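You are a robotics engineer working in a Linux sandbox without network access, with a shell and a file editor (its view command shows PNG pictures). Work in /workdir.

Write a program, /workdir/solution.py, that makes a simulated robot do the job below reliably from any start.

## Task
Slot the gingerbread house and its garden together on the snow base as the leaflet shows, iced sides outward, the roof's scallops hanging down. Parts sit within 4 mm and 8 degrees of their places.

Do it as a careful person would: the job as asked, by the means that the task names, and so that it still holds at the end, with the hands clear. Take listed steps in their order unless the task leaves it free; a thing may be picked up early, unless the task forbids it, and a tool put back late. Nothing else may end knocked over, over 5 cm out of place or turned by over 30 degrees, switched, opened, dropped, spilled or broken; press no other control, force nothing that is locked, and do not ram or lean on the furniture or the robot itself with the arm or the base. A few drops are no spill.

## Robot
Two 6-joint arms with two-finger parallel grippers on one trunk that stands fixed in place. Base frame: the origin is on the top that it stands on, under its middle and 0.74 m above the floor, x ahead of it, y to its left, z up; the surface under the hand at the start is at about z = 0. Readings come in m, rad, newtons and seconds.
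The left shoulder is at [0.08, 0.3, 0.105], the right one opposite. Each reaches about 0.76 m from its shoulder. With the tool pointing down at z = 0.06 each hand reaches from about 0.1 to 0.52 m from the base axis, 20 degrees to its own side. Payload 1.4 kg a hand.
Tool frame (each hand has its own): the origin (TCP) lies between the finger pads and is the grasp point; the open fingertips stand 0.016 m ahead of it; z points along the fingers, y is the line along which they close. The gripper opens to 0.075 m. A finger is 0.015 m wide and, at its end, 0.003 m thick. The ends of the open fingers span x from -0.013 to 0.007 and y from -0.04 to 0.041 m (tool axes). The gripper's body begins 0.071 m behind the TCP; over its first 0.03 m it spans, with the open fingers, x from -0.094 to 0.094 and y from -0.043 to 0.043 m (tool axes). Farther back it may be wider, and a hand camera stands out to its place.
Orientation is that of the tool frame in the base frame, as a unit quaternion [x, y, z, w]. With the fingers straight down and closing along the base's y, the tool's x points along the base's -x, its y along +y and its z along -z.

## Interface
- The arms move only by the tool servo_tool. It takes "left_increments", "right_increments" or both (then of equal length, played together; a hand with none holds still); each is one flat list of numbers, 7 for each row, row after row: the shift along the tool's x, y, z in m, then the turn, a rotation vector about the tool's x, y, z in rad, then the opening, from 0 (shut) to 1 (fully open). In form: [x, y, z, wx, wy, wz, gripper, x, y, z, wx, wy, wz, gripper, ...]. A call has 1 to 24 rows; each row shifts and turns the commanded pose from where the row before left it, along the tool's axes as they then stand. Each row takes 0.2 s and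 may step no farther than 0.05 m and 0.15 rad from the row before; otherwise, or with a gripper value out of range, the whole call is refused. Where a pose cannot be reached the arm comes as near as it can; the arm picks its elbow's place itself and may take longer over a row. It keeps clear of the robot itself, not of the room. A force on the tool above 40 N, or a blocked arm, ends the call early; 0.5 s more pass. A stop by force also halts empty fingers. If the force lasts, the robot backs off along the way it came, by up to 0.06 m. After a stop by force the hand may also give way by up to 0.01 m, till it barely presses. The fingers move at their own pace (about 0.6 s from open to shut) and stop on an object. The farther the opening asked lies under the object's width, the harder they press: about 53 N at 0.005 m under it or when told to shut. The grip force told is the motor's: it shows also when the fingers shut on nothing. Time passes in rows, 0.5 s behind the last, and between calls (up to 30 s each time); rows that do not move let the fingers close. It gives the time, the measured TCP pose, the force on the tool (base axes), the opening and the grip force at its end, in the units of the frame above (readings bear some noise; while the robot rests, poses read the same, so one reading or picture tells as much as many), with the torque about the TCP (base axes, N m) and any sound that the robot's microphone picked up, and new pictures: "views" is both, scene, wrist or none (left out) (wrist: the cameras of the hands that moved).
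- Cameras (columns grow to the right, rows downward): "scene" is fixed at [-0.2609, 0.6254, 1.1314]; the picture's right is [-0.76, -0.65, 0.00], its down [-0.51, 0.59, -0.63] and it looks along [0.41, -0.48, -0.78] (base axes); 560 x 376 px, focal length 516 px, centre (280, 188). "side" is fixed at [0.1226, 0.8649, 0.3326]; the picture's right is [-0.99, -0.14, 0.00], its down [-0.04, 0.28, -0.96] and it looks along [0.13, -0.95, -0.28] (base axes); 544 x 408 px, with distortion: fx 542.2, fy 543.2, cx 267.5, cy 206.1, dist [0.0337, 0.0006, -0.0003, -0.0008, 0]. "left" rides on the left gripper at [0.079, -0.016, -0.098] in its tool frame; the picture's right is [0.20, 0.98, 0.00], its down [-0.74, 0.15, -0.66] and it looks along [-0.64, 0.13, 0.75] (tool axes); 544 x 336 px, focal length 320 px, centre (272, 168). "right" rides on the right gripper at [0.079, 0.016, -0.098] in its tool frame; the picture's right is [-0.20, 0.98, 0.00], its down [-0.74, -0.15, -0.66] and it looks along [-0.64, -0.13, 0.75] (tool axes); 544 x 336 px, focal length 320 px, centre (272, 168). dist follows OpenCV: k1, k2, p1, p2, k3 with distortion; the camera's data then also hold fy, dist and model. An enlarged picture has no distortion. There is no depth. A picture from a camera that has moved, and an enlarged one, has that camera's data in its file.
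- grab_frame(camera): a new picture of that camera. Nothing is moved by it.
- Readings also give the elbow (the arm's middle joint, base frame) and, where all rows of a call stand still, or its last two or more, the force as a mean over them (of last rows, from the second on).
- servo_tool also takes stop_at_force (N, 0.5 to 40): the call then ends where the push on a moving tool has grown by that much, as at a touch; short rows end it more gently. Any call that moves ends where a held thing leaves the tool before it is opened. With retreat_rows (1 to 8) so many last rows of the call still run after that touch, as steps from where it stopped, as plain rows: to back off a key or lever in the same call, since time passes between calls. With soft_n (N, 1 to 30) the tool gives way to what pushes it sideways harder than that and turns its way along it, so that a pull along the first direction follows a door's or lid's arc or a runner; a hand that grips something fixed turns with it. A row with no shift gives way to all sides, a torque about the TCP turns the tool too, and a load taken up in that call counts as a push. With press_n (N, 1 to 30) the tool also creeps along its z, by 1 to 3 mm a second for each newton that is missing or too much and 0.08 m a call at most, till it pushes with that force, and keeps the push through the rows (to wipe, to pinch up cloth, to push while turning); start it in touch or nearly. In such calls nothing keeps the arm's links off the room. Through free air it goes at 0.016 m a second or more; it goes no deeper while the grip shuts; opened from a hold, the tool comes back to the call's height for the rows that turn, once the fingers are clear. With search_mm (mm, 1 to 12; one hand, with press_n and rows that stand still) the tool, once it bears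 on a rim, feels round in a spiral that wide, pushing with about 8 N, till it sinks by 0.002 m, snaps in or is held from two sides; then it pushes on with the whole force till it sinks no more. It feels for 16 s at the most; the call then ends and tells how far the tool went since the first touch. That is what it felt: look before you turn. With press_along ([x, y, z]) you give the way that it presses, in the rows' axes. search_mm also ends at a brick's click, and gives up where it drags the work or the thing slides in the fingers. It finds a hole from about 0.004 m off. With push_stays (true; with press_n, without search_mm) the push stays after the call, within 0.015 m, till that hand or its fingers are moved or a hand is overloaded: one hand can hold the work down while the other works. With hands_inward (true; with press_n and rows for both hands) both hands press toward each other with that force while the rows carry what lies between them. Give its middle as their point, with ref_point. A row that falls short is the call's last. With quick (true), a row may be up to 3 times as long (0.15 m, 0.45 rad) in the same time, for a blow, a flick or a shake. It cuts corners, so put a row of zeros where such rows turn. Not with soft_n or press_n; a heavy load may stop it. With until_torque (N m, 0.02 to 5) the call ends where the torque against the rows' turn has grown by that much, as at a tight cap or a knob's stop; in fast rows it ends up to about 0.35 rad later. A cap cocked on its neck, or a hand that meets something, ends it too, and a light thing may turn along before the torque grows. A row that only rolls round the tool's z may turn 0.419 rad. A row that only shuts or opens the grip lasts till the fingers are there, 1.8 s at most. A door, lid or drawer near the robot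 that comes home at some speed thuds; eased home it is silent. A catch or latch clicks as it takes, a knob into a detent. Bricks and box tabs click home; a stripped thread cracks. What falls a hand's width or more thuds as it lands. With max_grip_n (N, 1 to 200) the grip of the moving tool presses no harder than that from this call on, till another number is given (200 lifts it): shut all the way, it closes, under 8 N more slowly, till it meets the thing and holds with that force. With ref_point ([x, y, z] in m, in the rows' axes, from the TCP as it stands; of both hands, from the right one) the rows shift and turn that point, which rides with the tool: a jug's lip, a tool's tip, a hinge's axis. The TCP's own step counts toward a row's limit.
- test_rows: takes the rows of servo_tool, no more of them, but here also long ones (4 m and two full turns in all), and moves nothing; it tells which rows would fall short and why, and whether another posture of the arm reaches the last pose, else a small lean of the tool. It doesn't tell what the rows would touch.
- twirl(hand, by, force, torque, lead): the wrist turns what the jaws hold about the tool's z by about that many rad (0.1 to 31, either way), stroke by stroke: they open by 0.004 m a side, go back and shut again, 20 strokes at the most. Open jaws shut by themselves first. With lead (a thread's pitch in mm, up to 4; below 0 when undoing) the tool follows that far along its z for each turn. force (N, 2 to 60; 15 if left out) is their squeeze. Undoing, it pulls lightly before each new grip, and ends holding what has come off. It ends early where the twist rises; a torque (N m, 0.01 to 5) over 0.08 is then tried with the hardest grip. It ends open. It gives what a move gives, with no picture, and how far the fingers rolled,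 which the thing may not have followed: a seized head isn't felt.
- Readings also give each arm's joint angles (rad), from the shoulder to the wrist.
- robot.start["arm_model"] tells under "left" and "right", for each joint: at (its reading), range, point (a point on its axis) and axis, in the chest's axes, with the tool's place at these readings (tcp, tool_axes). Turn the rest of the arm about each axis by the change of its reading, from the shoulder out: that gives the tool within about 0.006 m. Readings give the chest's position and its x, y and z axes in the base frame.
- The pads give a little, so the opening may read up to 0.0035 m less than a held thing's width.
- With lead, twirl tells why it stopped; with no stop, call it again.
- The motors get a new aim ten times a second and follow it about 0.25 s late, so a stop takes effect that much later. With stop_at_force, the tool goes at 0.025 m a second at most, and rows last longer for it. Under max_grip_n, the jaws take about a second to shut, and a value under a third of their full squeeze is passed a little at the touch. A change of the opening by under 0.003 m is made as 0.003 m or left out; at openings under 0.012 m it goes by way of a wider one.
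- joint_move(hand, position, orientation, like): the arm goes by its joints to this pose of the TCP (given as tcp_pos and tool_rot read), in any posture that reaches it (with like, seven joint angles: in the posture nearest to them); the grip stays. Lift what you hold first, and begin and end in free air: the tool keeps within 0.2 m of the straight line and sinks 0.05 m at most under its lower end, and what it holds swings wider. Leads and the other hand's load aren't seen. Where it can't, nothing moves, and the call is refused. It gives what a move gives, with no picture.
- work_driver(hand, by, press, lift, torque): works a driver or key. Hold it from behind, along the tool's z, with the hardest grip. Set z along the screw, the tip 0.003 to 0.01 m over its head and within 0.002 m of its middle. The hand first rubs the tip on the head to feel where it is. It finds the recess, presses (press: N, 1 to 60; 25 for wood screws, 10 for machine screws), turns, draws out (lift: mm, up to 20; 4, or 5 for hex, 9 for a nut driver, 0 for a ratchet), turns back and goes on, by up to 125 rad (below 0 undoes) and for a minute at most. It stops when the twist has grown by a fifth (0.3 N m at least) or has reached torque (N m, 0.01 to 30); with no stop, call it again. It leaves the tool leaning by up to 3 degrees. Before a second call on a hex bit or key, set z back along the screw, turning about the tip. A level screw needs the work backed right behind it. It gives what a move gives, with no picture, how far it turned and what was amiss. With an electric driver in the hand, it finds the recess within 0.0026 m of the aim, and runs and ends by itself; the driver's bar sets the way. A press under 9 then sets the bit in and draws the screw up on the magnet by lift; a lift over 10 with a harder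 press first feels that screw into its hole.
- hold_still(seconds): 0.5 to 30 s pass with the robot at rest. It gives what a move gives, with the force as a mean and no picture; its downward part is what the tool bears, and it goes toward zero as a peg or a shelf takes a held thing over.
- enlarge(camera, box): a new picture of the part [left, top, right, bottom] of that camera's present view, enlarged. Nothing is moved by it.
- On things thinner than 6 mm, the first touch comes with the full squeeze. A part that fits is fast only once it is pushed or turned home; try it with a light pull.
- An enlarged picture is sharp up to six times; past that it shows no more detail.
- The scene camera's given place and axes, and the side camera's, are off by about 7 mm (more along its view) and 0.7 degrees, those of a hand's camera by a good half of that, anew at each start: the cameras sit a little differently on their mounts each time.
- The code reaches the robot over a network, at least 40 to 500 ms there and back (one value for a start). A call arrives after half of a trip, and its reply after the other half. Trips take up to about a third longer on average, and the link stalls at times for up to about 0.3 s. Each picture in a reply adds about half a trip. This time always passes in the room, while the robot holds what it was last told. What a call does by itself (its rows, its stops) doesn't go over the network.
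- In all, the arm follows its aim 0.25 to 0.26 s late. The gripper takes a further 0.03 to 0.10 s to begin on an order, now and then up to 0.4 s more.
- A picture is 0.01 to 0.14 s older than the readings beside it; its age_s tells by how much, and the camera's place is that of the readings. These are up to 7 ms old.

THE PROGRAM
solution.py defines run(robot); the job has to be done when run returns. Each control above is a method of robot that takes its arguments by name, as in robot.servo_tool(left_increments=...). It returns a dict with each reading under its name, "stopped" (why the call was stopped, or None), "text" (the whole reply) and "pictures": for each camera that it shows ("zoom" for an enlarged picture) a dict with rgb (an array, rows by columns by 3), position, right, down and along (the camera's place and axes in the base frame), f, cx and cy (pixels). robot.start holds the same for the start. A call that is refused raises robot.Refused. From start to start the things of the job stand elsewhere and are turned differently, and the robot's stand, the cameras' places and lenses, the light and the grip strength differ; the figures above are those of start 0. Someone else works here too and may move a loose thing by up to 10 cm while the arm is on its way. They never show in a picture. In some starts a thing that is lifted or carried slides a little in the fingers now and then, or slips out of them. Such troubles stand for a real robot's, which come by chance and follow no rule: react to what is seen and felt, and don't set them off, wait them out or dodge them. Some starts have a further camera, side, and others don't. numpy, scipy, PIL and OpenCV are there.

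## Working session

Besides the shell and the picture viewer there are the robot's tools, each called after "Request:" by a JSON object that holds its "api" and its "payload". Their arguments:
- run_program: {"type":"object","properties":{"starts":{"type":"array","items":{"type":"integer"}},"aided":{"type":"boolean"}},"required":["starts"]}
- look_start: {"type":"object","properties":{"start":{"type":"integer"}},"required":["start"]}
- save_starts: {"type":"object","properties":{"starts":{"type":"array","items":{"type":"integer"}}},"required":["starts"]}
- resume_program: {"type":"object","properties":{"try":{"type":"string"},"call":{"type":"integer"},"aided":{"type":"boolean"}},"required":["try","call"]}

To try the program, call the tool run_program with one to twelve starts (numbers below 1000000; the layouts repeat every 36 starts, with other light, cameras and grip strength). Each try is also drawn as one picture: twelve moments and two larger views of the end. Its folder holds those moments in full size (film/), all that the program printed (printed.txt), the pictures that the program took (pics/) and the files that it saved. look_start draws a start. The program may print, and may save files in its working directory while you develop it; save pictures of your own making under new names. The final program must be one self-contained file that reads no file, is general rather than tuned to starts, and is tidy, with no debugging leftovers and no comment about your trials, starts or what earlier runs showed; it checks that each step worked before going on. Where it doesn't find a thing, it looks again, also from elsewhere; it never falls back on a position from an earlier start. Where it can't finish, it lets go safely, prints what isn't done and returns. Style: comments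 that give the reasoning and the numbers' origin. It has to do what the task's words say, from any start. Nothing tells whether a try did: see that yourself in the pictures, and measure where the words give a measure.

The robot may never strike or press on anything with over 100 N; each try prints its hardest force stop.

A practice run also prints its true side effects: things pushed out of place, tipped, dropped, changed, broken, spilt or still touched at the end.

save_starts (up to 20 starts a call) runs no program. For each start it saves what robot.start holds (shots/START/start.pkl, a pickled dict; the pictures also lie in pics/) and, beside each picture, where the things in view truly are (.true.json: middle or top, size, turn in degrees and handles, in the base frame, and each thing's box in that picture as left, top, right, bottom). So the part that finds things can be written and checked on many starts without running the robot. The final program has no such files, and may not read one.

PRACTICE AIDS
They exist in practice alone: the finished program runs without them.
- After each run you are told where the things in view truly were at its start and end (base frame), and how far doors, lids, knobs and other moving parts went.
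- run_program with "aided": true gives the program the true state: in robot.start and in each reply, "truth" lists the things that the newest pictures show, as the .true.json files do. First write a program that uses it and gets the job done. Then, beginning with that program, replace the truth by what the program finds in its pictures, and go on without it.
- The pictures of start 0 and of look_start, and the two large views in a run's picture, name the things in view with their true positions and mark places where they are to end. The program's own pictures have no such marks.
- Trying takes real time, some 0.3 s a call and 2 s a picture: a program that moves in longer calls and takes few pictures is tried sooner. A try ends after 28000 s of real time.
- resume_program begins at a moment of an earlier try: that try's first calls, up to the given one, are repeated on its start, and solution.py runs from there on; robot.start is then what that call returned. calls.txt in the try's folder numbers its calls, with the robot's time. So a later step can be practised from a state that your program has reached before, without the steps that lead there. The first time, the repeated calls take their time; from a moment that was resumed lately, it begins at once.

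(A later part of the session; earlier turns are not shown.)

View /tmp/a.png

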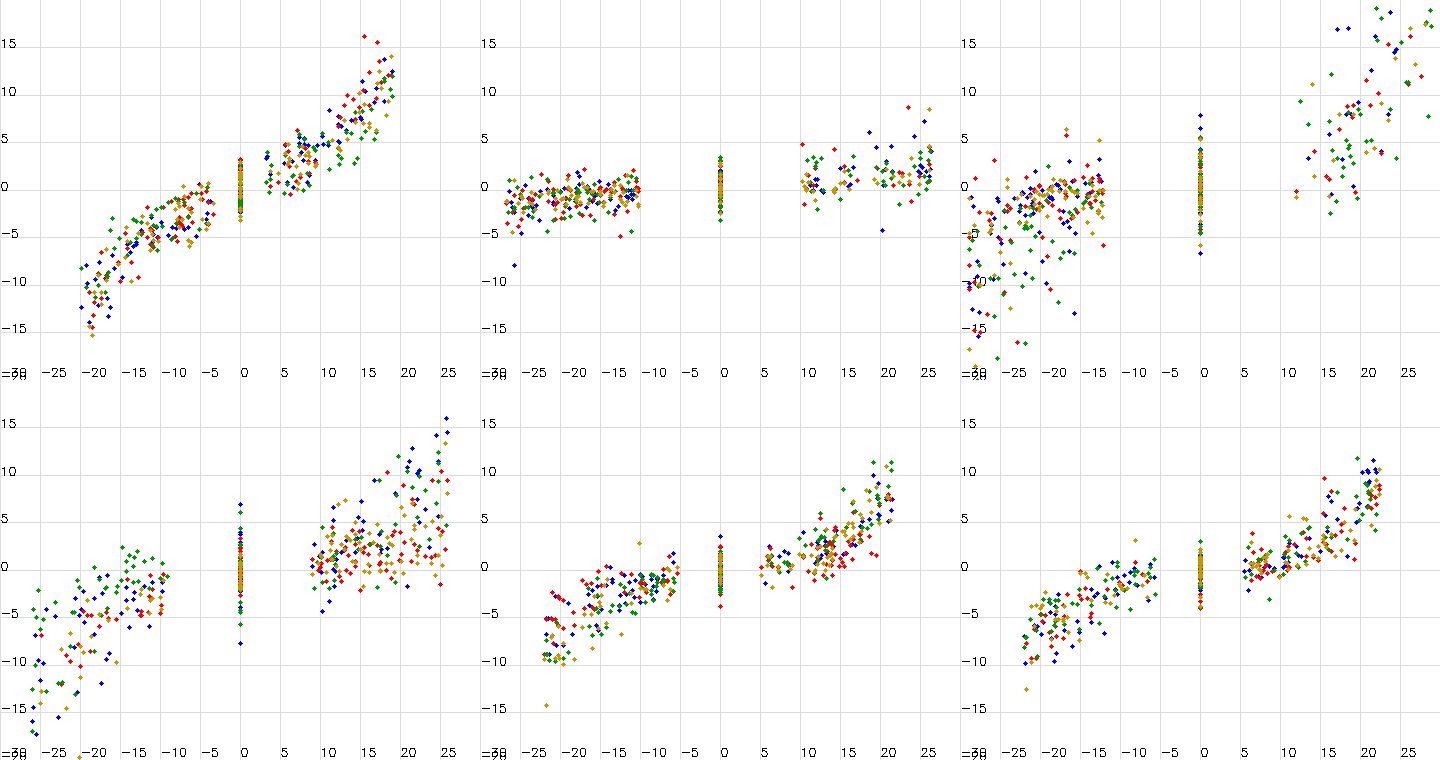

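```bash
cd /workdir; wc -l dev/*.py; cat dev/kin.py dev/shape.py
```

```text
  197 dev/arm.py
   14 dev/build.py
  180 dev/cell.py
   73 dev/dbg.py
  111 dev/kin.py
  122 dev/model.py
  145 dev/plan.py
    8 dev/sh.py
  177 dev/shape.py
   12 dev/t.py
   16 dev/tc.py
   49 dev/v.py
  311 dev/vision.py
   15 dev/x.py
 1430 total
import cv2
import numpy as np
from scipy.spatial.transform import Rotation as Rot
#--
# ---------------------------------------------------------------------------------------------------------------
# Poses (4 x 4 matrices, also in stacks) and the arm's kinematics. The link lengths are those of arm_model.
# ---------------------------------------------------------------------------------------------------------------
SIDE = {'left': 1, 'right': -1}
DOWN = np.diag([-1.0, 1.0, -1.0, 1.0])  # the tool pointing down and closing along y
LOW = np.array([-2.583, -1.536, 0.035, -1.536, 0.035, -2.059])
HIGH = np.array([3.019, 2.059, 3.054, 1.536, 3.107, 2.059])
UPPER_ARM, FOREARM, WRIST, HAND = 0.264, np.array([0.245, 0, 0.06]), 0.074, np.array([-0.044, 0, -0.1663])


def shift(x, y=None, z=None):
    p = np.asarray(x if y is None else (x, y, z), float)
    T = np.tile(np.eye(4), p.shape[:-1] + (1, 1))
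    T[..., :3, 3] = p
    return T


def turn(axis, angle):
    """A turn about x (0), y (1) or z (2)."""
    T = np.tile(np.eye(4), np.shape(angle) + (1, 1))
    i, j = (axis + 1) % 3, (axis + 2) % 3
    T[..., i, i] = T[..., j, j] = np.cos(angle)
    T[..., j, i] = np.sin(angle)
    T[..., i, j] = -T[..., j, i]
    return T


def pose(R, p=(0, 0, 0)):
    T = shift(p)
    T[:3, :3] = R
    return T


def inv(T):
    out = np.array(T)
    out[..., :3, :3] = np.swapaxes(T[..., :3, :3], -1, -2)
    out[..., :3, 3:] = -out[..., :3, :3] @ T[..., :3, 3:]
    return out


def move(T, points):
    moved = np.asarray(points, float) @ np.swapaxes(T[..., :3, :3], -1, -2)
    return moved + (T[..., :3, 3] if np.ndim(points) == 1 else T[..., None, :3, 3])


def screw(v):
    """The pose for a shift v[:3] and a rotation vector v[3:]."""
    return pose(cv2.Rodrigues(np.array(v[3:], float))[0], v[:3])


def twist(T):
    return np.concatenate([T[:3, 3], Rot.from_matrix(T[:3, :3]).as_rotvec()])


def adjoint(T):
    R = T[:3, :3]
    return np.block([[R, np.cross(T[:3, 3], R.T).T], [np.zeros((3, 3)), R]])


def about(point, T):
    """The turn T, made about a point."""
    return shift(point) @ T @ shift(-np.asarray(point))


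def between(A, B, count):
    """Poses after A up to B, on a straight line and turning evenly."""
    step = twist(inv(A) @ B)
    return np.array([A @ screw(step * k / count) for k in range(1, count + 1)])


def links(hand, q):
    """The frames of the six joints and of the tool, in the robot's frame."""
    s, q = SIDE[hand], np.moveaxis(np.asarray(q, float), -1, 0)
    frames = [shift(0.06, 0.3 * s, 0.105) @ turn(2, -s * q[0])]
    for step in (shift(0.02, 0, 0) @ turn(1, q[1]), shift(0, 0, UPPER_ARM) @ turn(1, q[2] - np.pi / 2),
                 shift(FOREARM) @ turn(1, q[3] - np.pi / 2), shift(0, 0, -WRIST) @ turn(0, s * (q[4] - np.pi / 2)),
                 turn(2, s * q[5]), shift(HAND) @ DOWN):
        frames.append(frames[-1] @ step)
    return np.stack(frames, -3)


def joint_axes(hand, frames):
    s = SIDE[hand]
    return frames[range(6), :3, (2, 1, 1, 1, 0, 2)] * np.array([-s, 1, 1, 1, s, s])[:, None]


def inverse_kinematics(hand, T):
    """Joint angles for tool poses in the robot's frame, with the elbow up; nan where the arm is too short."""
    s, R = SIDE[hand], (T @ DOWN)[..., :3, :3]
    wrist = T[..., :3, 3] - R @ HAND - (0.06, 0.3 * s, 0.105)
    azimuth = np.arctan2(wrist[..., 1], wrist[..., 0])
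    M = turn(2, -azimuth)[..., :3, :3] @ R
    pitch, roll = np.arctan2(M[..., 0, 2], M[..., 2, 2]), np.arctan2(M[..., 1, 0], M[..., 1, 1])
    out = np.hypot(wrist[..., 0], wrist[..., 1]) - 0.02 + WRIST * np.sin(pitch)
    up = wrist[..., 2] + WRIST * np.cos(pitch)
    reach = np.hypot(out, up)
    cosine = (reach ** 2 + UPPER_ARM ** 2 - FOREARM @ FOREARM) / (2 * reach * UPPER_ARM)
    q2 = np.arctan2(out, up) - np.arccos(np.where(np.abs(cosine) <= 1, cosine, np.nan))
    q3 = np.arctan2(FOREARM[2], FOREARM[0]) + np.pi / 2 - q2 - np.arctan2(up - UPPER_ARM * np.cos(q2), out - UPPER_ARM * np.sin(q2))
    return np.stack([-s * azimuth, q2, q3, pitch + np.pi - q2 - q3,
                     np.pi / 2 - s * np.arcsin(np.clip(M[..., 1, 2], -1, 1)), s * roll], -1)


def slack(q):
    """How far the joints are from their nearest stop. A nearly straight elbow counts as one, as it is weak."""
    room = np.minimum((np.minimum(q - LOW, HIGH - q)).min(-1), q[..., 2] - 0.55)
    return np.nan_to_num(room, nan=-1.0)
from kin import *
#--
# Colours (sRGB, as seen in good light) by which the two sides of an edge are told apart.
COLOURS = dict(ginger=(165, 88, 45), icing=(240, 228, 215), snow=(245, 232, 220), rim=(165, 185, 200), dot=(135, 85, 75),
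               wood=(215, 165, 105), mat=(130, 150, 175), table=(180, 160, 145), red=(185, 30, 35), cocoa=(85, 40, 28),
               green=(85, 140, 45), hollow=(150, 135, 125), finger=(62, 54, 52), paper=(225, 200, 185), unknown=(0, 0, 0))
MATERIALS = list(COLOURS)
LOG_COLOUR = np.log(np.array([COLOURS[m] for m in MATERIALS]) + 12.0)
UNKNOWN = MATERIALS.index('unknown')


def rect(x0, x1, y0, y1):
    return np.array([(x0, y0), (x1, y0), (x1, y1), (x0, y1)], float)


def circle(x, y, r, n=12, a0=0.0, a1=None):
    a = a0 + np.arange(n) * 2 * np.pi / n if a1 is None else np.linspace(a0, a1, n)
    return np.c_[x + r * np.cos(a), y + r * np.sin(a)]


def mirrored(half):
    """An outline from its right half, which runs from the foot to the top."""
    half = np.array(half, float)
    return np.vstack([half, [(-x, y) for x, y in half[::-1] if x > 0]])


def area(loop):
    return 0.5 * np.sum(loop[:, 0] * np.roll(loop[:, 1], -1) - loop[:, 1] * np.roll(loop[:, 0], -1))


def outside(loop, points):
    """The distance of points from an outline; below zero inside it."""
    side = np.roll(loop, -1, 0) - loop
    x, y = points[:, :1] - loop[:, 0], points[:, 1:] - loop[:, 1]
    share = np.clip((x * side[:, 0] + y * side[:, 1]) / (side ** 2).sum(1), 0, 1)
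    crossings = ((y < 0) != (y < side[:, 1])) & ((x * side[:, 1] < y * side[:, 0]) == (side[:, 1] > 0))
    return np.hypot(x - share * side[:, 0], y - share * side[:, 1]).min(1) * (1 - 2 * (crossings.sum(1) % 2))


def trapezoids(loops):
    """Cuts an outline with holes into convex four-sided pieces, counter-clockwise."""
    a = np.vstack(loops)
    b = np.vstack([np.roll(loop, -1, 0) for loop in loops])
    levels = np.unique(np.round(a[:, 1], 6))
    spans = {}
    for y0, y1 in zip(levels, levels[1:]):
        mid = (y0 + y1) / 2
        cut = np.nonzero((a[:, 1] < mid) != (b[:, 1] < mid))[0]
        cut = cut[np.argsort(a[cut, 0] + (mid - a[cut, 1]) / (b[cut, 1] - a[cut, 1]) * (b[cut, 0] - a[cut, 0]))]
        for pair in zip(cut[::2], cut[1::2]):
            runs = spans.setdefault(pair, [])
            if runs and runs[-1][1] == y0:
                runs[-1][1] = y1
            else:
                runs.append([y0, y1])

    def at(k, y):
        return a[k, 0] + (y - a[k, 1]) / (b[k, 1] - a[k, 1]) * (b[k, 0] - a[k, 0]), y
    return [np.array([at(i, y0), at(j, y0), at(j, y1), at(i, y1)]) for (i, j), runs in spans.items() for y0, y1 in runs]


class Shape:
    """Convex faces (for rays), edges (for fitting) and solids (for distances). Built in mm, kept in m."""

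    def __init__(self):
        self.quads, self.materials, self.edges, self.sides, self.smooth, self.solids = [], [], [], [], [], []

    def face(self, corners, material):
        self.quads.append(np.array(corners, float) / 1000)
        self.materials.append(MATERIALS.index(material))

    def edge(self, a, b, n1, n2, smooth=False):
        """An edge between faces with normals n1, n2. A smooth one shows only where it is the outline."""
        self.edges.append(np.array([a, b], float) / 1000)
        self.sides.append([n1, n2])
        self.smooth.append(smooth)

    def prism(self, loops, z0, z1, material, frame=np.eye(3), inside=None, edges=True):
        """The outline loops[0] less the holes loops[1:], from z0 to z1 along the frame's third axis."""
        loops = [np.array(loop, float) for loop in loops]
        loops = [loop if (area(loop) > 0) == (k == 0) else loop[::-1] for k, loop in enumerate(loops)]
        self.solids.append((loops[0] / 1000, z0 / 1000, z1 / 1000, frame))

        def lift(points, z):
            return np.c_[points, np.full(len(points), z)] @ frame.T
        for piece in trapezoids(loops):
            self.face(lift(piece, z1), material)
            self.face(lift(piece[::-1], z0), material)
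        for k, loop in enumerate(loops):
            low, high = lift(loop, z0), lift(loop, z1)
            out = np.cross(np.roll(low, -1, 0) - low, frame[:, 2])
            out /= np.linalg.norm(out, axis=1)[:, None]
            for i in range(len(loop)):
                j = (i + 1) % len(loop)
                self.face([low[i], low[j], high[j], high[i]], inside if k and inside else material)
                if edges:
                    self.edge(high[i], high[j], frame[:, 2], out[i])
                    self.edge(low[i], low[j], -frame[:, 2], out[i])
                    self.edge(low[j], high[j], out[i], out[j], out[i] @ out[j] > 0.8)
        return self

    def box(self, x0, x1, y0, y1, z0, z1, material, edges=True):
        return self.prism([rect(x0, x1, y0, y1)], z0, z1, material, edges=edges)

    def loft(self, rings, material, crease=0.6):
        """A body through counter-clockwise rings that go up along z. Faces whose normals' product is over `crease` blend."""
        n = len(rings[0])
        normals = [np.tile((0.0, 0.0, -1.0), (n, 1))]
        for low, high in zip(rings, rings[1:]):
            out = np.cross(np.roll(low + high, -1, 0) - low - high, high - low)
            normals.append(out / np.linalg.norm(out, axis=1)[:, None])
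        normals.append(-normals[0])
        for k, ring in enumerate(rings):
            for i in range(n):
                j = (i + 1) % n
                if k or crease > -1:
                    self.edge(ring[i], ring[j], normals[k][i], normals[k + 1][i], normals[k][i] @ normals[k + 1][i] > crease)
                if k:
                    self.face([rings[k - 1][i], rings[k - 1][j], ring[j], ring[i]], material)
                    self.edge(rings[k - 1][j], ring[j], normals[k][i], normals[k][j], True)
        for ring in (rings[0][::-1], rings[-1]):
            for i in range(0, n, 2):
                self.face([ring.mean(0), ring[i], ring[i + 1], ring[(i + 2) % n]], material)
        return self

    def lathe(self, profile, material, n=16):
        """A round body about z from (radius, z) pairs that go upward."""
        self.solids.append((circle(0, 0, max(r for r, z in profile) / 1000, 12), 0, profile[-1][1] / 1000, np.eye(3)))
        return self.loft([np.c_[circle(0, 0, r, n), np.full(n, z)] for r, z in profile], material)

    def patch(self, loop, z, material, frame=np.eye(3)):
        """A flat mark on a face."""
        corners = np.c_[loop, np.full(len(loop), z)] @ frame.T
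        for piece in trapezoids([loop]):
            self.face(np.c_[piece, np.full(4, z)] @ frame.T, material)
        for a, b in zip(corners, np.roll(corners, -1, 0)):
            self.edge(a, b, frame[:, 2], frame[:, 2])
        return self

    def line(self, points, z, width, material, frame=np.eye(3), edges=True):
        """A piped or printed line on a face; it is fitted along its middle."""
        points = np.c_[points, np.full(len(points), z)] @ frame.T
            side = np.cross(frame[:, 2], b - a)
            side *= width / 2 / np.linalg.norm(side)
            self.face([a - side, b - side, b + side, a + side], material)
            if edges:
                self.edge(a, b, frame[:, 2], frame[:, 2])
        return self

    def done(self):
        self.quads, self.materials = np.array(self.quads), np.array(self.materials)
        self.edges, self.sides = np.reshape(self.edges, (-1, 2, 3)), np.reshape(self.sides, (-1, 2, 3))
        self.smooth = np.array(self.smooth, bool)
        normals = np.cross(self.quads[:, 2] - self.quads[:, 0], self.quads[:, 3] - self.quads[:, 1])
        self.normals = normals / np.maximum(np.linalg.norm(normals, axis=1), 1e-15)[:, None]
        self.corners = np.unique(self.quads.reshape(-1, 3).round(5), axis=0)
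        self.low, self.high = self.corners.min(0), self.corners.max(0)
        self.middle = (self.low + self.high) / 2
        return self

    def skin(self, spacing=0.007):
        """Points all over the surface, the corners among them."""
        grid = np.stack(np.meshgrid(*(np.linspace(a, b, int((b - a) / spacing) + 2) for a, b in zip(self.low, self.high))), -1)
        grid = grid.reshape(-1, 3)
        points = np.vstack([self.edges[:, 0], self.edges.mean(1), grid[self.distance(grid, 0.001) < 1e-5]])
        return points[np.unique(np.floor(points / spacing + 0.5), axis=0, return_index=True)[1]]

    def distance(self, points, within):
        """How far the points lie outside the solids; exact up to `within`, which may differ from point to point."""
        result = np.full(len(points), np.inf)
        for loop, z0, z1, frame in self.solids:
            p = points @ frame
            near = (np.maximum(np.r_[loop.min(0), z0] - p, p - np.r_[loop.max(0), z1]).max(1) < within).nonzero()[0]
            flat = np.maximum(outside(loop, p[near, :2]), 0)
            result[near] = np.minimum(result[near], np.hypot(flat, np.maximum(np.maximum(z0 - p[near, 2], p[near, 2] - z1), 0)))
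        return result
```

```bash
cd /workdir; cat dev/vision.py
```

```text
from shape import *
#--
class Thing:
    """A shape at a pose in the kit's frame. A rough thing only hides others; its edges are not fitted."""

    def __init__(self, name, shape, T=None, rough=False):
        self.name, self.shape, self.rough = name, shape, rough
        self.T = np.eye(4) if T is None else T


class View:
    """A picture. Its camera sits at `eye` on the thing `mount`."""

    def __init__(self, picture, mount, eye=np.eye(4)):
        self.mount, self.eye, self.rgb = mount, eye, picture['rgb']
        self.f, self.c = picture['f'], np.array([picture['cx'], picture['cy']]) - 0.5
        self.size = np.array(self.rgb.shape[1::-1])
        if picture.get('dist') is not None:
            lens = np.array([[self.f, 0, self.c[0]], [0, picture.get('fy', self.f), self.c[1]], [0, 0, 1]])
            self.rgb = cv2.undistort(self.rgb, lens, np.array(picture['dist']), None, lens * [[1] * 3, [1, self.f / lens[1, 1], 1], [1] * 3])
        self.log = np.log(self.rgb.astype(np.float32) + 12)

    @property
    def T(self):
        return self.mount.T @ self.eye

    def project(self, points):
        p = move(inv(self.T), points)
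        return p[..., :2] / np.maximum(p[..., 2:], 1e-4) * self.f + self.c, p[..., 2]

    def rays(self, pixels):
        d = np.concatenate([(pixels - self.c) / self.f, np.ones_like(pixels[..., :1])], -1)
        return d @ self.T[:3, :3].T

    def sample(self, pixels, blur=0.0):
        image = cv2.GaussianBlur(self.log, (0, 0), blur) if blur else self.log
        return cv2.remap(image, pixels.astype(np.float32), None, cv2.INTER_LINEAR, borderMode=cv2.BORDER_REPLICATE)


def camera_pose(picture):
    return pose(Rot.from_matrix(np.array([picture['right'], picture['down'], picture['along']]).T).as_matrix(),
                picture['position'])


class Caster:
    """Tells for any pixels of a view which thing is seen there, how far off and in about what colour."""

    def __init__(self, view, things):
        self.view = view
        eye = inv(view.T)
        quads, colours, owners, unknown = [], [], [], []
        for k, thing in enumerate(things):
            shape = thing.shape
            up = shape.normals @ thing.T[2, :3]
            quads.append(move(eye @ thing.T, shape.quads))
            # The light comes from above: upright faces get about 0.7 of the brightness of level ones.
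            colours.append(LOG_COLOUR[shape.materials] + np.log(0.7 + 0.3 * np.maximum(up, 0.5 * up))[:, None])
            owners.append(np.full(len(up), k))
            unknown.append(shape.materials == UNKNOWN)
        q = np.concatenate(quads)
        normal = np.cross(q[:, 2] - q[:, 0], q[:, 3] - q[:, 1])
        offset = np.einsum('ij,ij->i', normal, q[:, 0])
        ahead = q[..., 2] > 1e-3
        px = q[..., :2] / np.maximum(q[..., 2:], 1e-3) * view.f + view.c
        low = np.where(ahead.all(1)[:, None], px.min(1), -1e9)
        high = np.where(ahead.all(1)[:, None], px.max(1), 1e9)
        keep = (offset < -1e-14) & ahead.any(1) & (high > -20).all(1) & (low < view.size + 20).all(1)
        q, self.low, self.high = q[keep], low[keep], high[keep]
        self.planes = np.concatenate([np.cross(np.roll(q, -1, 1), q), (normal[keep] / offset[keep, None])[:, None]], 1)
        self.colours = np.vstack([np.concatenate(colours)[keep], LOG_COLOUR[MATERIALS.index('table')]])
        self.owners = np.append(np.concatenate(owners)[keep], -1)
        self.unknown = np.append(np.concatenate(unknown)[keep], False)

    def cast(self, pixels):
        """Face (-1 for none) and depth for each pixel. Pixels are taken tile by tile, with the faces near the tile."""
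        flat = pixels.reshape(-1, 2)
        rays = np.c_[(flat - self.view.c) / self.view.f, np.ones(len(flat))]
        face, depth = np.full(len(flat), -1), np.full(len(flat), 9.0)
        tile = (np.floor(flat / 40) @ (1, 1000)).astype(int)
        order = np.argsort(tile, kind='stable')
        for group in np.split(order, np.nonzero(np.diff(tile[order]))[0] + 1) if len(flat) else []:
            near = np.nonzero((self.high >= flat[group].min(0)).all(1) & (self.low <= flat[group].max(0)).all(1))[0]
            if len(near):
                d = (self.planes[near].reshape(-1, 3) @ rays[group].T).reshape(len(near), 5, -1)
                nearness = np.where(d[:, :4].min(1) >= -1e-13, d[:, 4], 0)
                best, value = nearness.argmax(0), nearness.max(0)
                face[group] = np.where(value > 0, near[best], -1)
                depth[group] = 1 / np.maximum(value, 1 / 9)
        return face.reshape(pixels.shape[:-1]), depth.reshape(pixels.shape[:-1])

    def render(self, step=1):
        grid = np.stack(np.meshgrid(*(np.arange(n // step) * step + (step - 1) / 2 for n in self.view.size)), -1)
        return self.cast(grid)[0]


class Probes:
    """Points on the visible edges. Across each, the colours that the model predicts are slid along the picture's;
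    `score` holds how well they agree at each offset. Comparing logarithms less their mean drops light and colour cast."""
    STEP, HALF = 0.5, 7

    def __init__(self, view, things, reach, scale=1.0, dense=(), most=500):
        self.view, self.scale = view, scale
        caster = Caster(view, things)
        points, along, owner = self.edge_points(view, things, scale, dense)
        px, z = view.project(points)
        keep = (z > 0.02) & (px > 4 * scale).all(1) & (px < view.size - 1 - 4 * scale).all(1)
        points, along, owner, px, z = points[keep], along[keep], owner[keep], px[keep], z[keep]
        tangent = view.project(points + 1e-4 * along)[0] - px
        normal = tangent[:, ::-1] * (1, -1) / np.maximum(np.linalg.norm(tangent, axis=1), 1e-12)[:, None]
        depth = caster.cast(px[:, None] + normal[:, None] * np.array([-0.02, 0.02])[:, None])[1]
        seen = np.nonzero(depth.min(1) > z - 0.0012)[0]
        special = np.isin(owner[seen], [k for k, thing in enumerate(things) if thing in dense])
        seen = np.concatenate([part[np.linspace(0, len(part) - 1, min(most, len(part))).astype(int)]
                               for part in (seen[special], seen[~special])])
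        points, owner, px, normal = points[seen], owner[seen], px[seen], normal[seen]

        fine = (np.arange(-2 * self.HALF - 5, 2 * self.HALF + 5) + 0.5) * self.STEP * scale / 2
        faces = caster.cast(px[:, None] + normal[:, None] * fine[:, None])[0]
        blur = np.exp(-0.5 * ((fine - np.arange(-self.HALF, self.HALF + 1)[:, None] * self.STEP * scale) / (0.75 * scale)) ** 2)
        template = np.log((blur / blur.sum(1)[:, None]) @ np.exp(caster.colours[faces]))
        template = self.emphasise(template - template.mean(1, keepdims=True))
        strength = np.sqrt((template ** 2).sum(2).mean(1))
        keep = (strength > 0.03) & ~caster.unknown[faces].any(1)
        self.owner, self.px, self.normal = owner[keep], px[keep], normal[keep]
        template, strength = template[keep], strength[keep]
        self.things = things
        self.local = points[keep]
        for k in np.unique(self.owner):
            self.local[self.owner == k] = move(inv(things[k].T), self.local[self.owner == k])

        self.count = int(np.ceil(reach / (self.STEP * scale)))
        self.offsets = np.arange(-self.count, self.count + 1) * self.STEP * scale
        self.score = np.zeros((len(self.px), len(self.offsets)))
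        if len(self.px):
            s = np.arange(-self.count - self.HALF, self.count + self.HALF + 1) * self.STEP * scale
            line = self.px[:, None] + self.normal[:, None] * s[:, None]
            aside = self.normal[:, None, ::-1] * (1, -1) * scale
            seen = sum(view.sample(line + k * aside, 0.5 * scale if scale > 1 else 0) for k in (-1, 0, 1)) / 3
            window = np.lib.stride_tricks.sliding_window_view(self.emphasise(seen), 2 * self.HALF + 1, axis=1)
            window = window - window.mean(3, keepdims=True)
            match = np.einsum('ndcw,nwc->nd', window, template) / window.shape[3] / strength[:, None]
            # An edge far fainter than the model's, or than the grain, counts for little.
            floor = 0.02 + 0.2 * strength[:, None]
            self.score = np.maximum(match / np.sqrt((window ** 2).sum(2).mean(2) + floor ** 2), 0)

    @staticmethod
    def emphasise(log_rgb):
        """Shade changes brightness more than hue, so brightness gets half the weight."""
        return log_rgb - 0.5 * log_rgb.mean(-1, keepdims=True)

    @staticmethod
    def edge_points(view, things, scale, dense):
        points, along, owner = [np.zeros((0, 3))], [np.zeros((0, 3))], [np.zeros(0, int)]
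        for k, thing in enumerate(things):
            shape = thing.shape
            if thing.rough or not len(shape.edges):
                continue
            sight = move(inv(thing.T), view.T[:3, 3]) - shape.edges.mean(1)
            distance = np.linalg.norm(sight, axis=1)
            facing = np.einsum('esk,ek->es', shape.sides, sight) / distance[:, None]
            flat = np.einsum('ek,ek->e', shape.sides[:, 0], shape.sides[:, 1]) > 0.999
            shown = np.where(shape.smooth, facing.prod(1) < 0, facing.max(1) > np.where(flat, 0.25, 0.01))
            a, d = shape.edges[shown, 0], np.diff(shape.edges[shown], axis=1)[:, 0]
            length = np.linalg.norm(np.cross(d, sight[shown]), axis=1) / distance[shown] ** 2 * view.f
            n = np.where(length > 2 * scale, np.ceil(length / ((3 if thing in dense else 6) * scale)), 0).astype(int)
            edge = np.repeat(np.arange(len(n)), n)
            share = (np.arange(n.sum()) - np.repeat(np.cumsum(n) - n, n) + 0.5) / n[edge]
            points.append(move(thing.T, a[edge] + share[:, None] * d[edge]))
            along.append(d[edge] / np.linalg.norm(d[edge], axis=1)[:, None] @ thing.T[:3, :3].T)
            owner.append(np.full(len(edge), k))
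        return np.concatenate(points), np.concatenate(along), np.concatenate(owner)

    def linearise(self, free):
        """Where the points now lie along their lines, and how that changes with a small move of each free thing."""
        world = np.empty_like(self.local)
        for k in np.unique(self.owner):
            world[self.owner == k] = move(self.things[k].T, self.local[self.owner == k])
        view = self.view
        px, z = view.project(world)
        gradient = np.c_[self.normal * view.f, -np.einsum('ij,ij->i', self.normal, px - view.c)] / z[:, None]
        gradient = gradient @ view.T[:3, :3].T
        J = np.zeros((len(px), 6 * len(free)))
        for k, thing in enumerate(free):
            rows = np.ones(len(px), bool) if thing is view.mount else \
                self.owner == (self.things.index(thing) if thing in self.things else -1)
            g = gradient[rows] @ thing.T[:3, :3] * (-1 if thing is view.mount else 1)
            J[rows, 6 * k:6 * k + 6] = np.c_[g, np.cross(move(inv(thing.T), world[rows]), g)]
        return np.einsum('ij,ij->i', self.normal, px - self.px), J

    def peaks(self, at, spread):
        """For each point the best match near `at`: its offset and its score."""
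        s = self.score
        is_peak = np.zeros(s.shape, bool)
        is_peak[:, 1:-1] = (s[:, 1:-1] >= s[:, :-2]) & (s[:, 1:-1] > s[:, 2:])
        merit = is_peak * s ** 4 / (1 + ((self.offsets - at[:, None]) / spread) ** 2)
        best = np.clip(merit.argmax(1), 1, s.shape[1] - 2)
        rows = np.arange(len(s))
        a, b, c = s[rows, best - 1], s[rows, best], s[rows, best + 1]
        shift = np.clip(0.5 * (a - c) / np.minimum(a - 2 * b + c, -1e-9), -0.5, 0.5)
        return self.offsets[best] + shift * self.STEP * self.scale, b * is_peak[rows, best]


class Tie:
    """What is known beforehand: `thing` lies at T in the frame of `base` (None: the kit's), give or take
    `spread` (m and rad, along and about the axes of the frame `about`, given in the thing's own)."""

    def __init__(self, thing, base, T, spread, about=np.eye(4)):
        self.thing, self.base, self.T, self.about = thing, base, T, about
        self.weight = np.diag(1 / np.array(spread)) if np.ndim(spread) == 1 else np.linalg.inv(np.linalg.cholesky(spread))

    def linearise(self, free):
        expected = (self.T if self.base is None else self.base.T @ self.T) @ self.about
        frame = self.thing.T @ self.about
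        J = np.zeros((6, 6 * len(free)))
        for k, thing in enumerate(free):
            if thing is self.thing or thing is self.base:
                J[:, 6 * k:6 * k + 6] = adjoint(inv(frame) @ thing.T) * (1 if thing is self.thing else -1)
        return self.weight @ twist(inv(expected) @ frame), self.weight @ J


class Fit:
    """Moves the free things and cameras till the model's edges lie on the pictures' edges.
    `scenes` pairs each view with the things that it may show."""

    def __init__(self, scenes, free, ties):
        self.scenes, self.free, self.ties = scenes, free, ties
        self.random = np.random.default_rng(0)
        self.probes, self.covariance = [], None

    def prior(self):
        terms = [tie.linearise(self.free) for tie in self.ties]
        return np.concatenate([t[0] for t in terms]), np.vstack([t[1] for t in terms])

    def step(self, change):
        for k, thing in enumerate(self.free):
            thing.T = thing.T @ screw(change[6 * k:6 * k + 6])

    def probe(self, reaches):
        self.probes = [Probes(view, things, max(reach, 5), max(1.0, reach / 12), self.free)
                       for (view, things), reach in zip(self.scenes, reaches)]

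    def search(self, rounds=5, tries=600):
        """Draws poses from the prior and narrows in on those whose edges score best, to get past false minima."""
        r, P = self.prior()
        covariance = np.linalg.inv(P.T @ P)
        lines = [(p, *p.linearise(self.free)) for p in self.probes if len(p.px)]
        mean = np.zeros(len(covariance))
        best = mean
        for k in range(rounds):
            draws = mean + self.random.standard_normal((tries, len(mean))) @ np.linalg.cholesky(covariance).T
            draws[0] = best
            total = -1.5 * ((r + draws @ P.T) ** 2).sum(1)
            for p, at, J in lines:
                width = max(1, 2 * (rounds - k) - 1)
                table = cv2.blur(cv2.dilate(p.score ** 4, np.ones((1, width))), (width, 1))
                index = np.clip(np.rint((at + draws @ J.T) / (p.STEP * p.scale)).astype(int) + p.count, 0, 2 * p.count)
                total += table[np.arange(len(at)), index].sum(1)
            elite = draws[np.argsort(-total)[:tries // 15]]
            best, mean = elite[0], elite.mean(0)
            covariance = 0.15 * covariance + np.cov(elite.T)
        self.step(best)

    def descend(self, spreads):
        for spread in spreads:
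            r, P = self.prior()
            H, g = P.T @ P, P.T @ r
            for p in self.probes:
                if len(p.px):
                    at, J = p.linearise(self.free)
                    found, score = p.peaks(at, spread * p.scale)
                    # Neighbouring points share their errors, so each counts as good to a whole pixel only.
                    w = score ** 4 / (1 + ((found - at) / (spread * p.scale)) ** 2) ** 2 / p.scale ** 2
                    H += J.T @ (J * w[:, None])
                    g += J.T @ (w * (at - found))
            self.covariance = np.linalg.inv(H)
            self.step(-self.covariance @ g)

    def run(self):
        """Goes from coarse to fine, beginning with as many pixels as the ties leave the edges free to be off."""
        self.probe(np.zeros(len(self.scenes)))
        P = self.prior()[1]
        covariance = np.linalg.inv(P.T @ P)
        slopes = [p.linearise(self.free)[1] for p in self.probes]
        reaches = np.array([np.percentile(np.sqrt(np.sum(J @ covariance * J, 1)), 90) if len(J) else 0 for J in slopes])
        reaches = np.minimum(2.5 * reaches, 60)
        while reaches.max() > 6:
            self.probe(reaches)
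            self.search()
            self.descend((2.5, 2, 1.5, 1.2))
            reaches /= 2.5
            if reaches.max() <= 6:
                self.probe(reaches)
        self.descend((2, 1.5, 1, 0.8, 0.7, 0.7))
        return self

    def support(self, thing=None, view=None):
        """How many points on the thing (None: on all that is not free) are in sight, and what share lies on an edge."""
        good = []
        for p in self.probes:
            if len(p.px) and view in (None, p.view):
                at = p.linearise([])[0]
                found, score = p.peaks(at, 1.0)
                mine = np.array([t is thing if thing else t not in self.free for t in p.things])[p.owner]
                good.append(((score > 0.65) & (np.abs(found - at) < 1.2))[mine])
        good = np.concatenate(good) if good else np.zeros(0)
        return len(good), float(good.mean()) if len(good) else 0.0

    def spread(self, thing, base=None):
        """The covariance of a thing's pose, or of its pose as seen from `base`."""
        J = Tie(thing, base, np.eye(4), np.ones(6)).linearise(self.free)[1]
        return J @ self.covariance @ J.T
```

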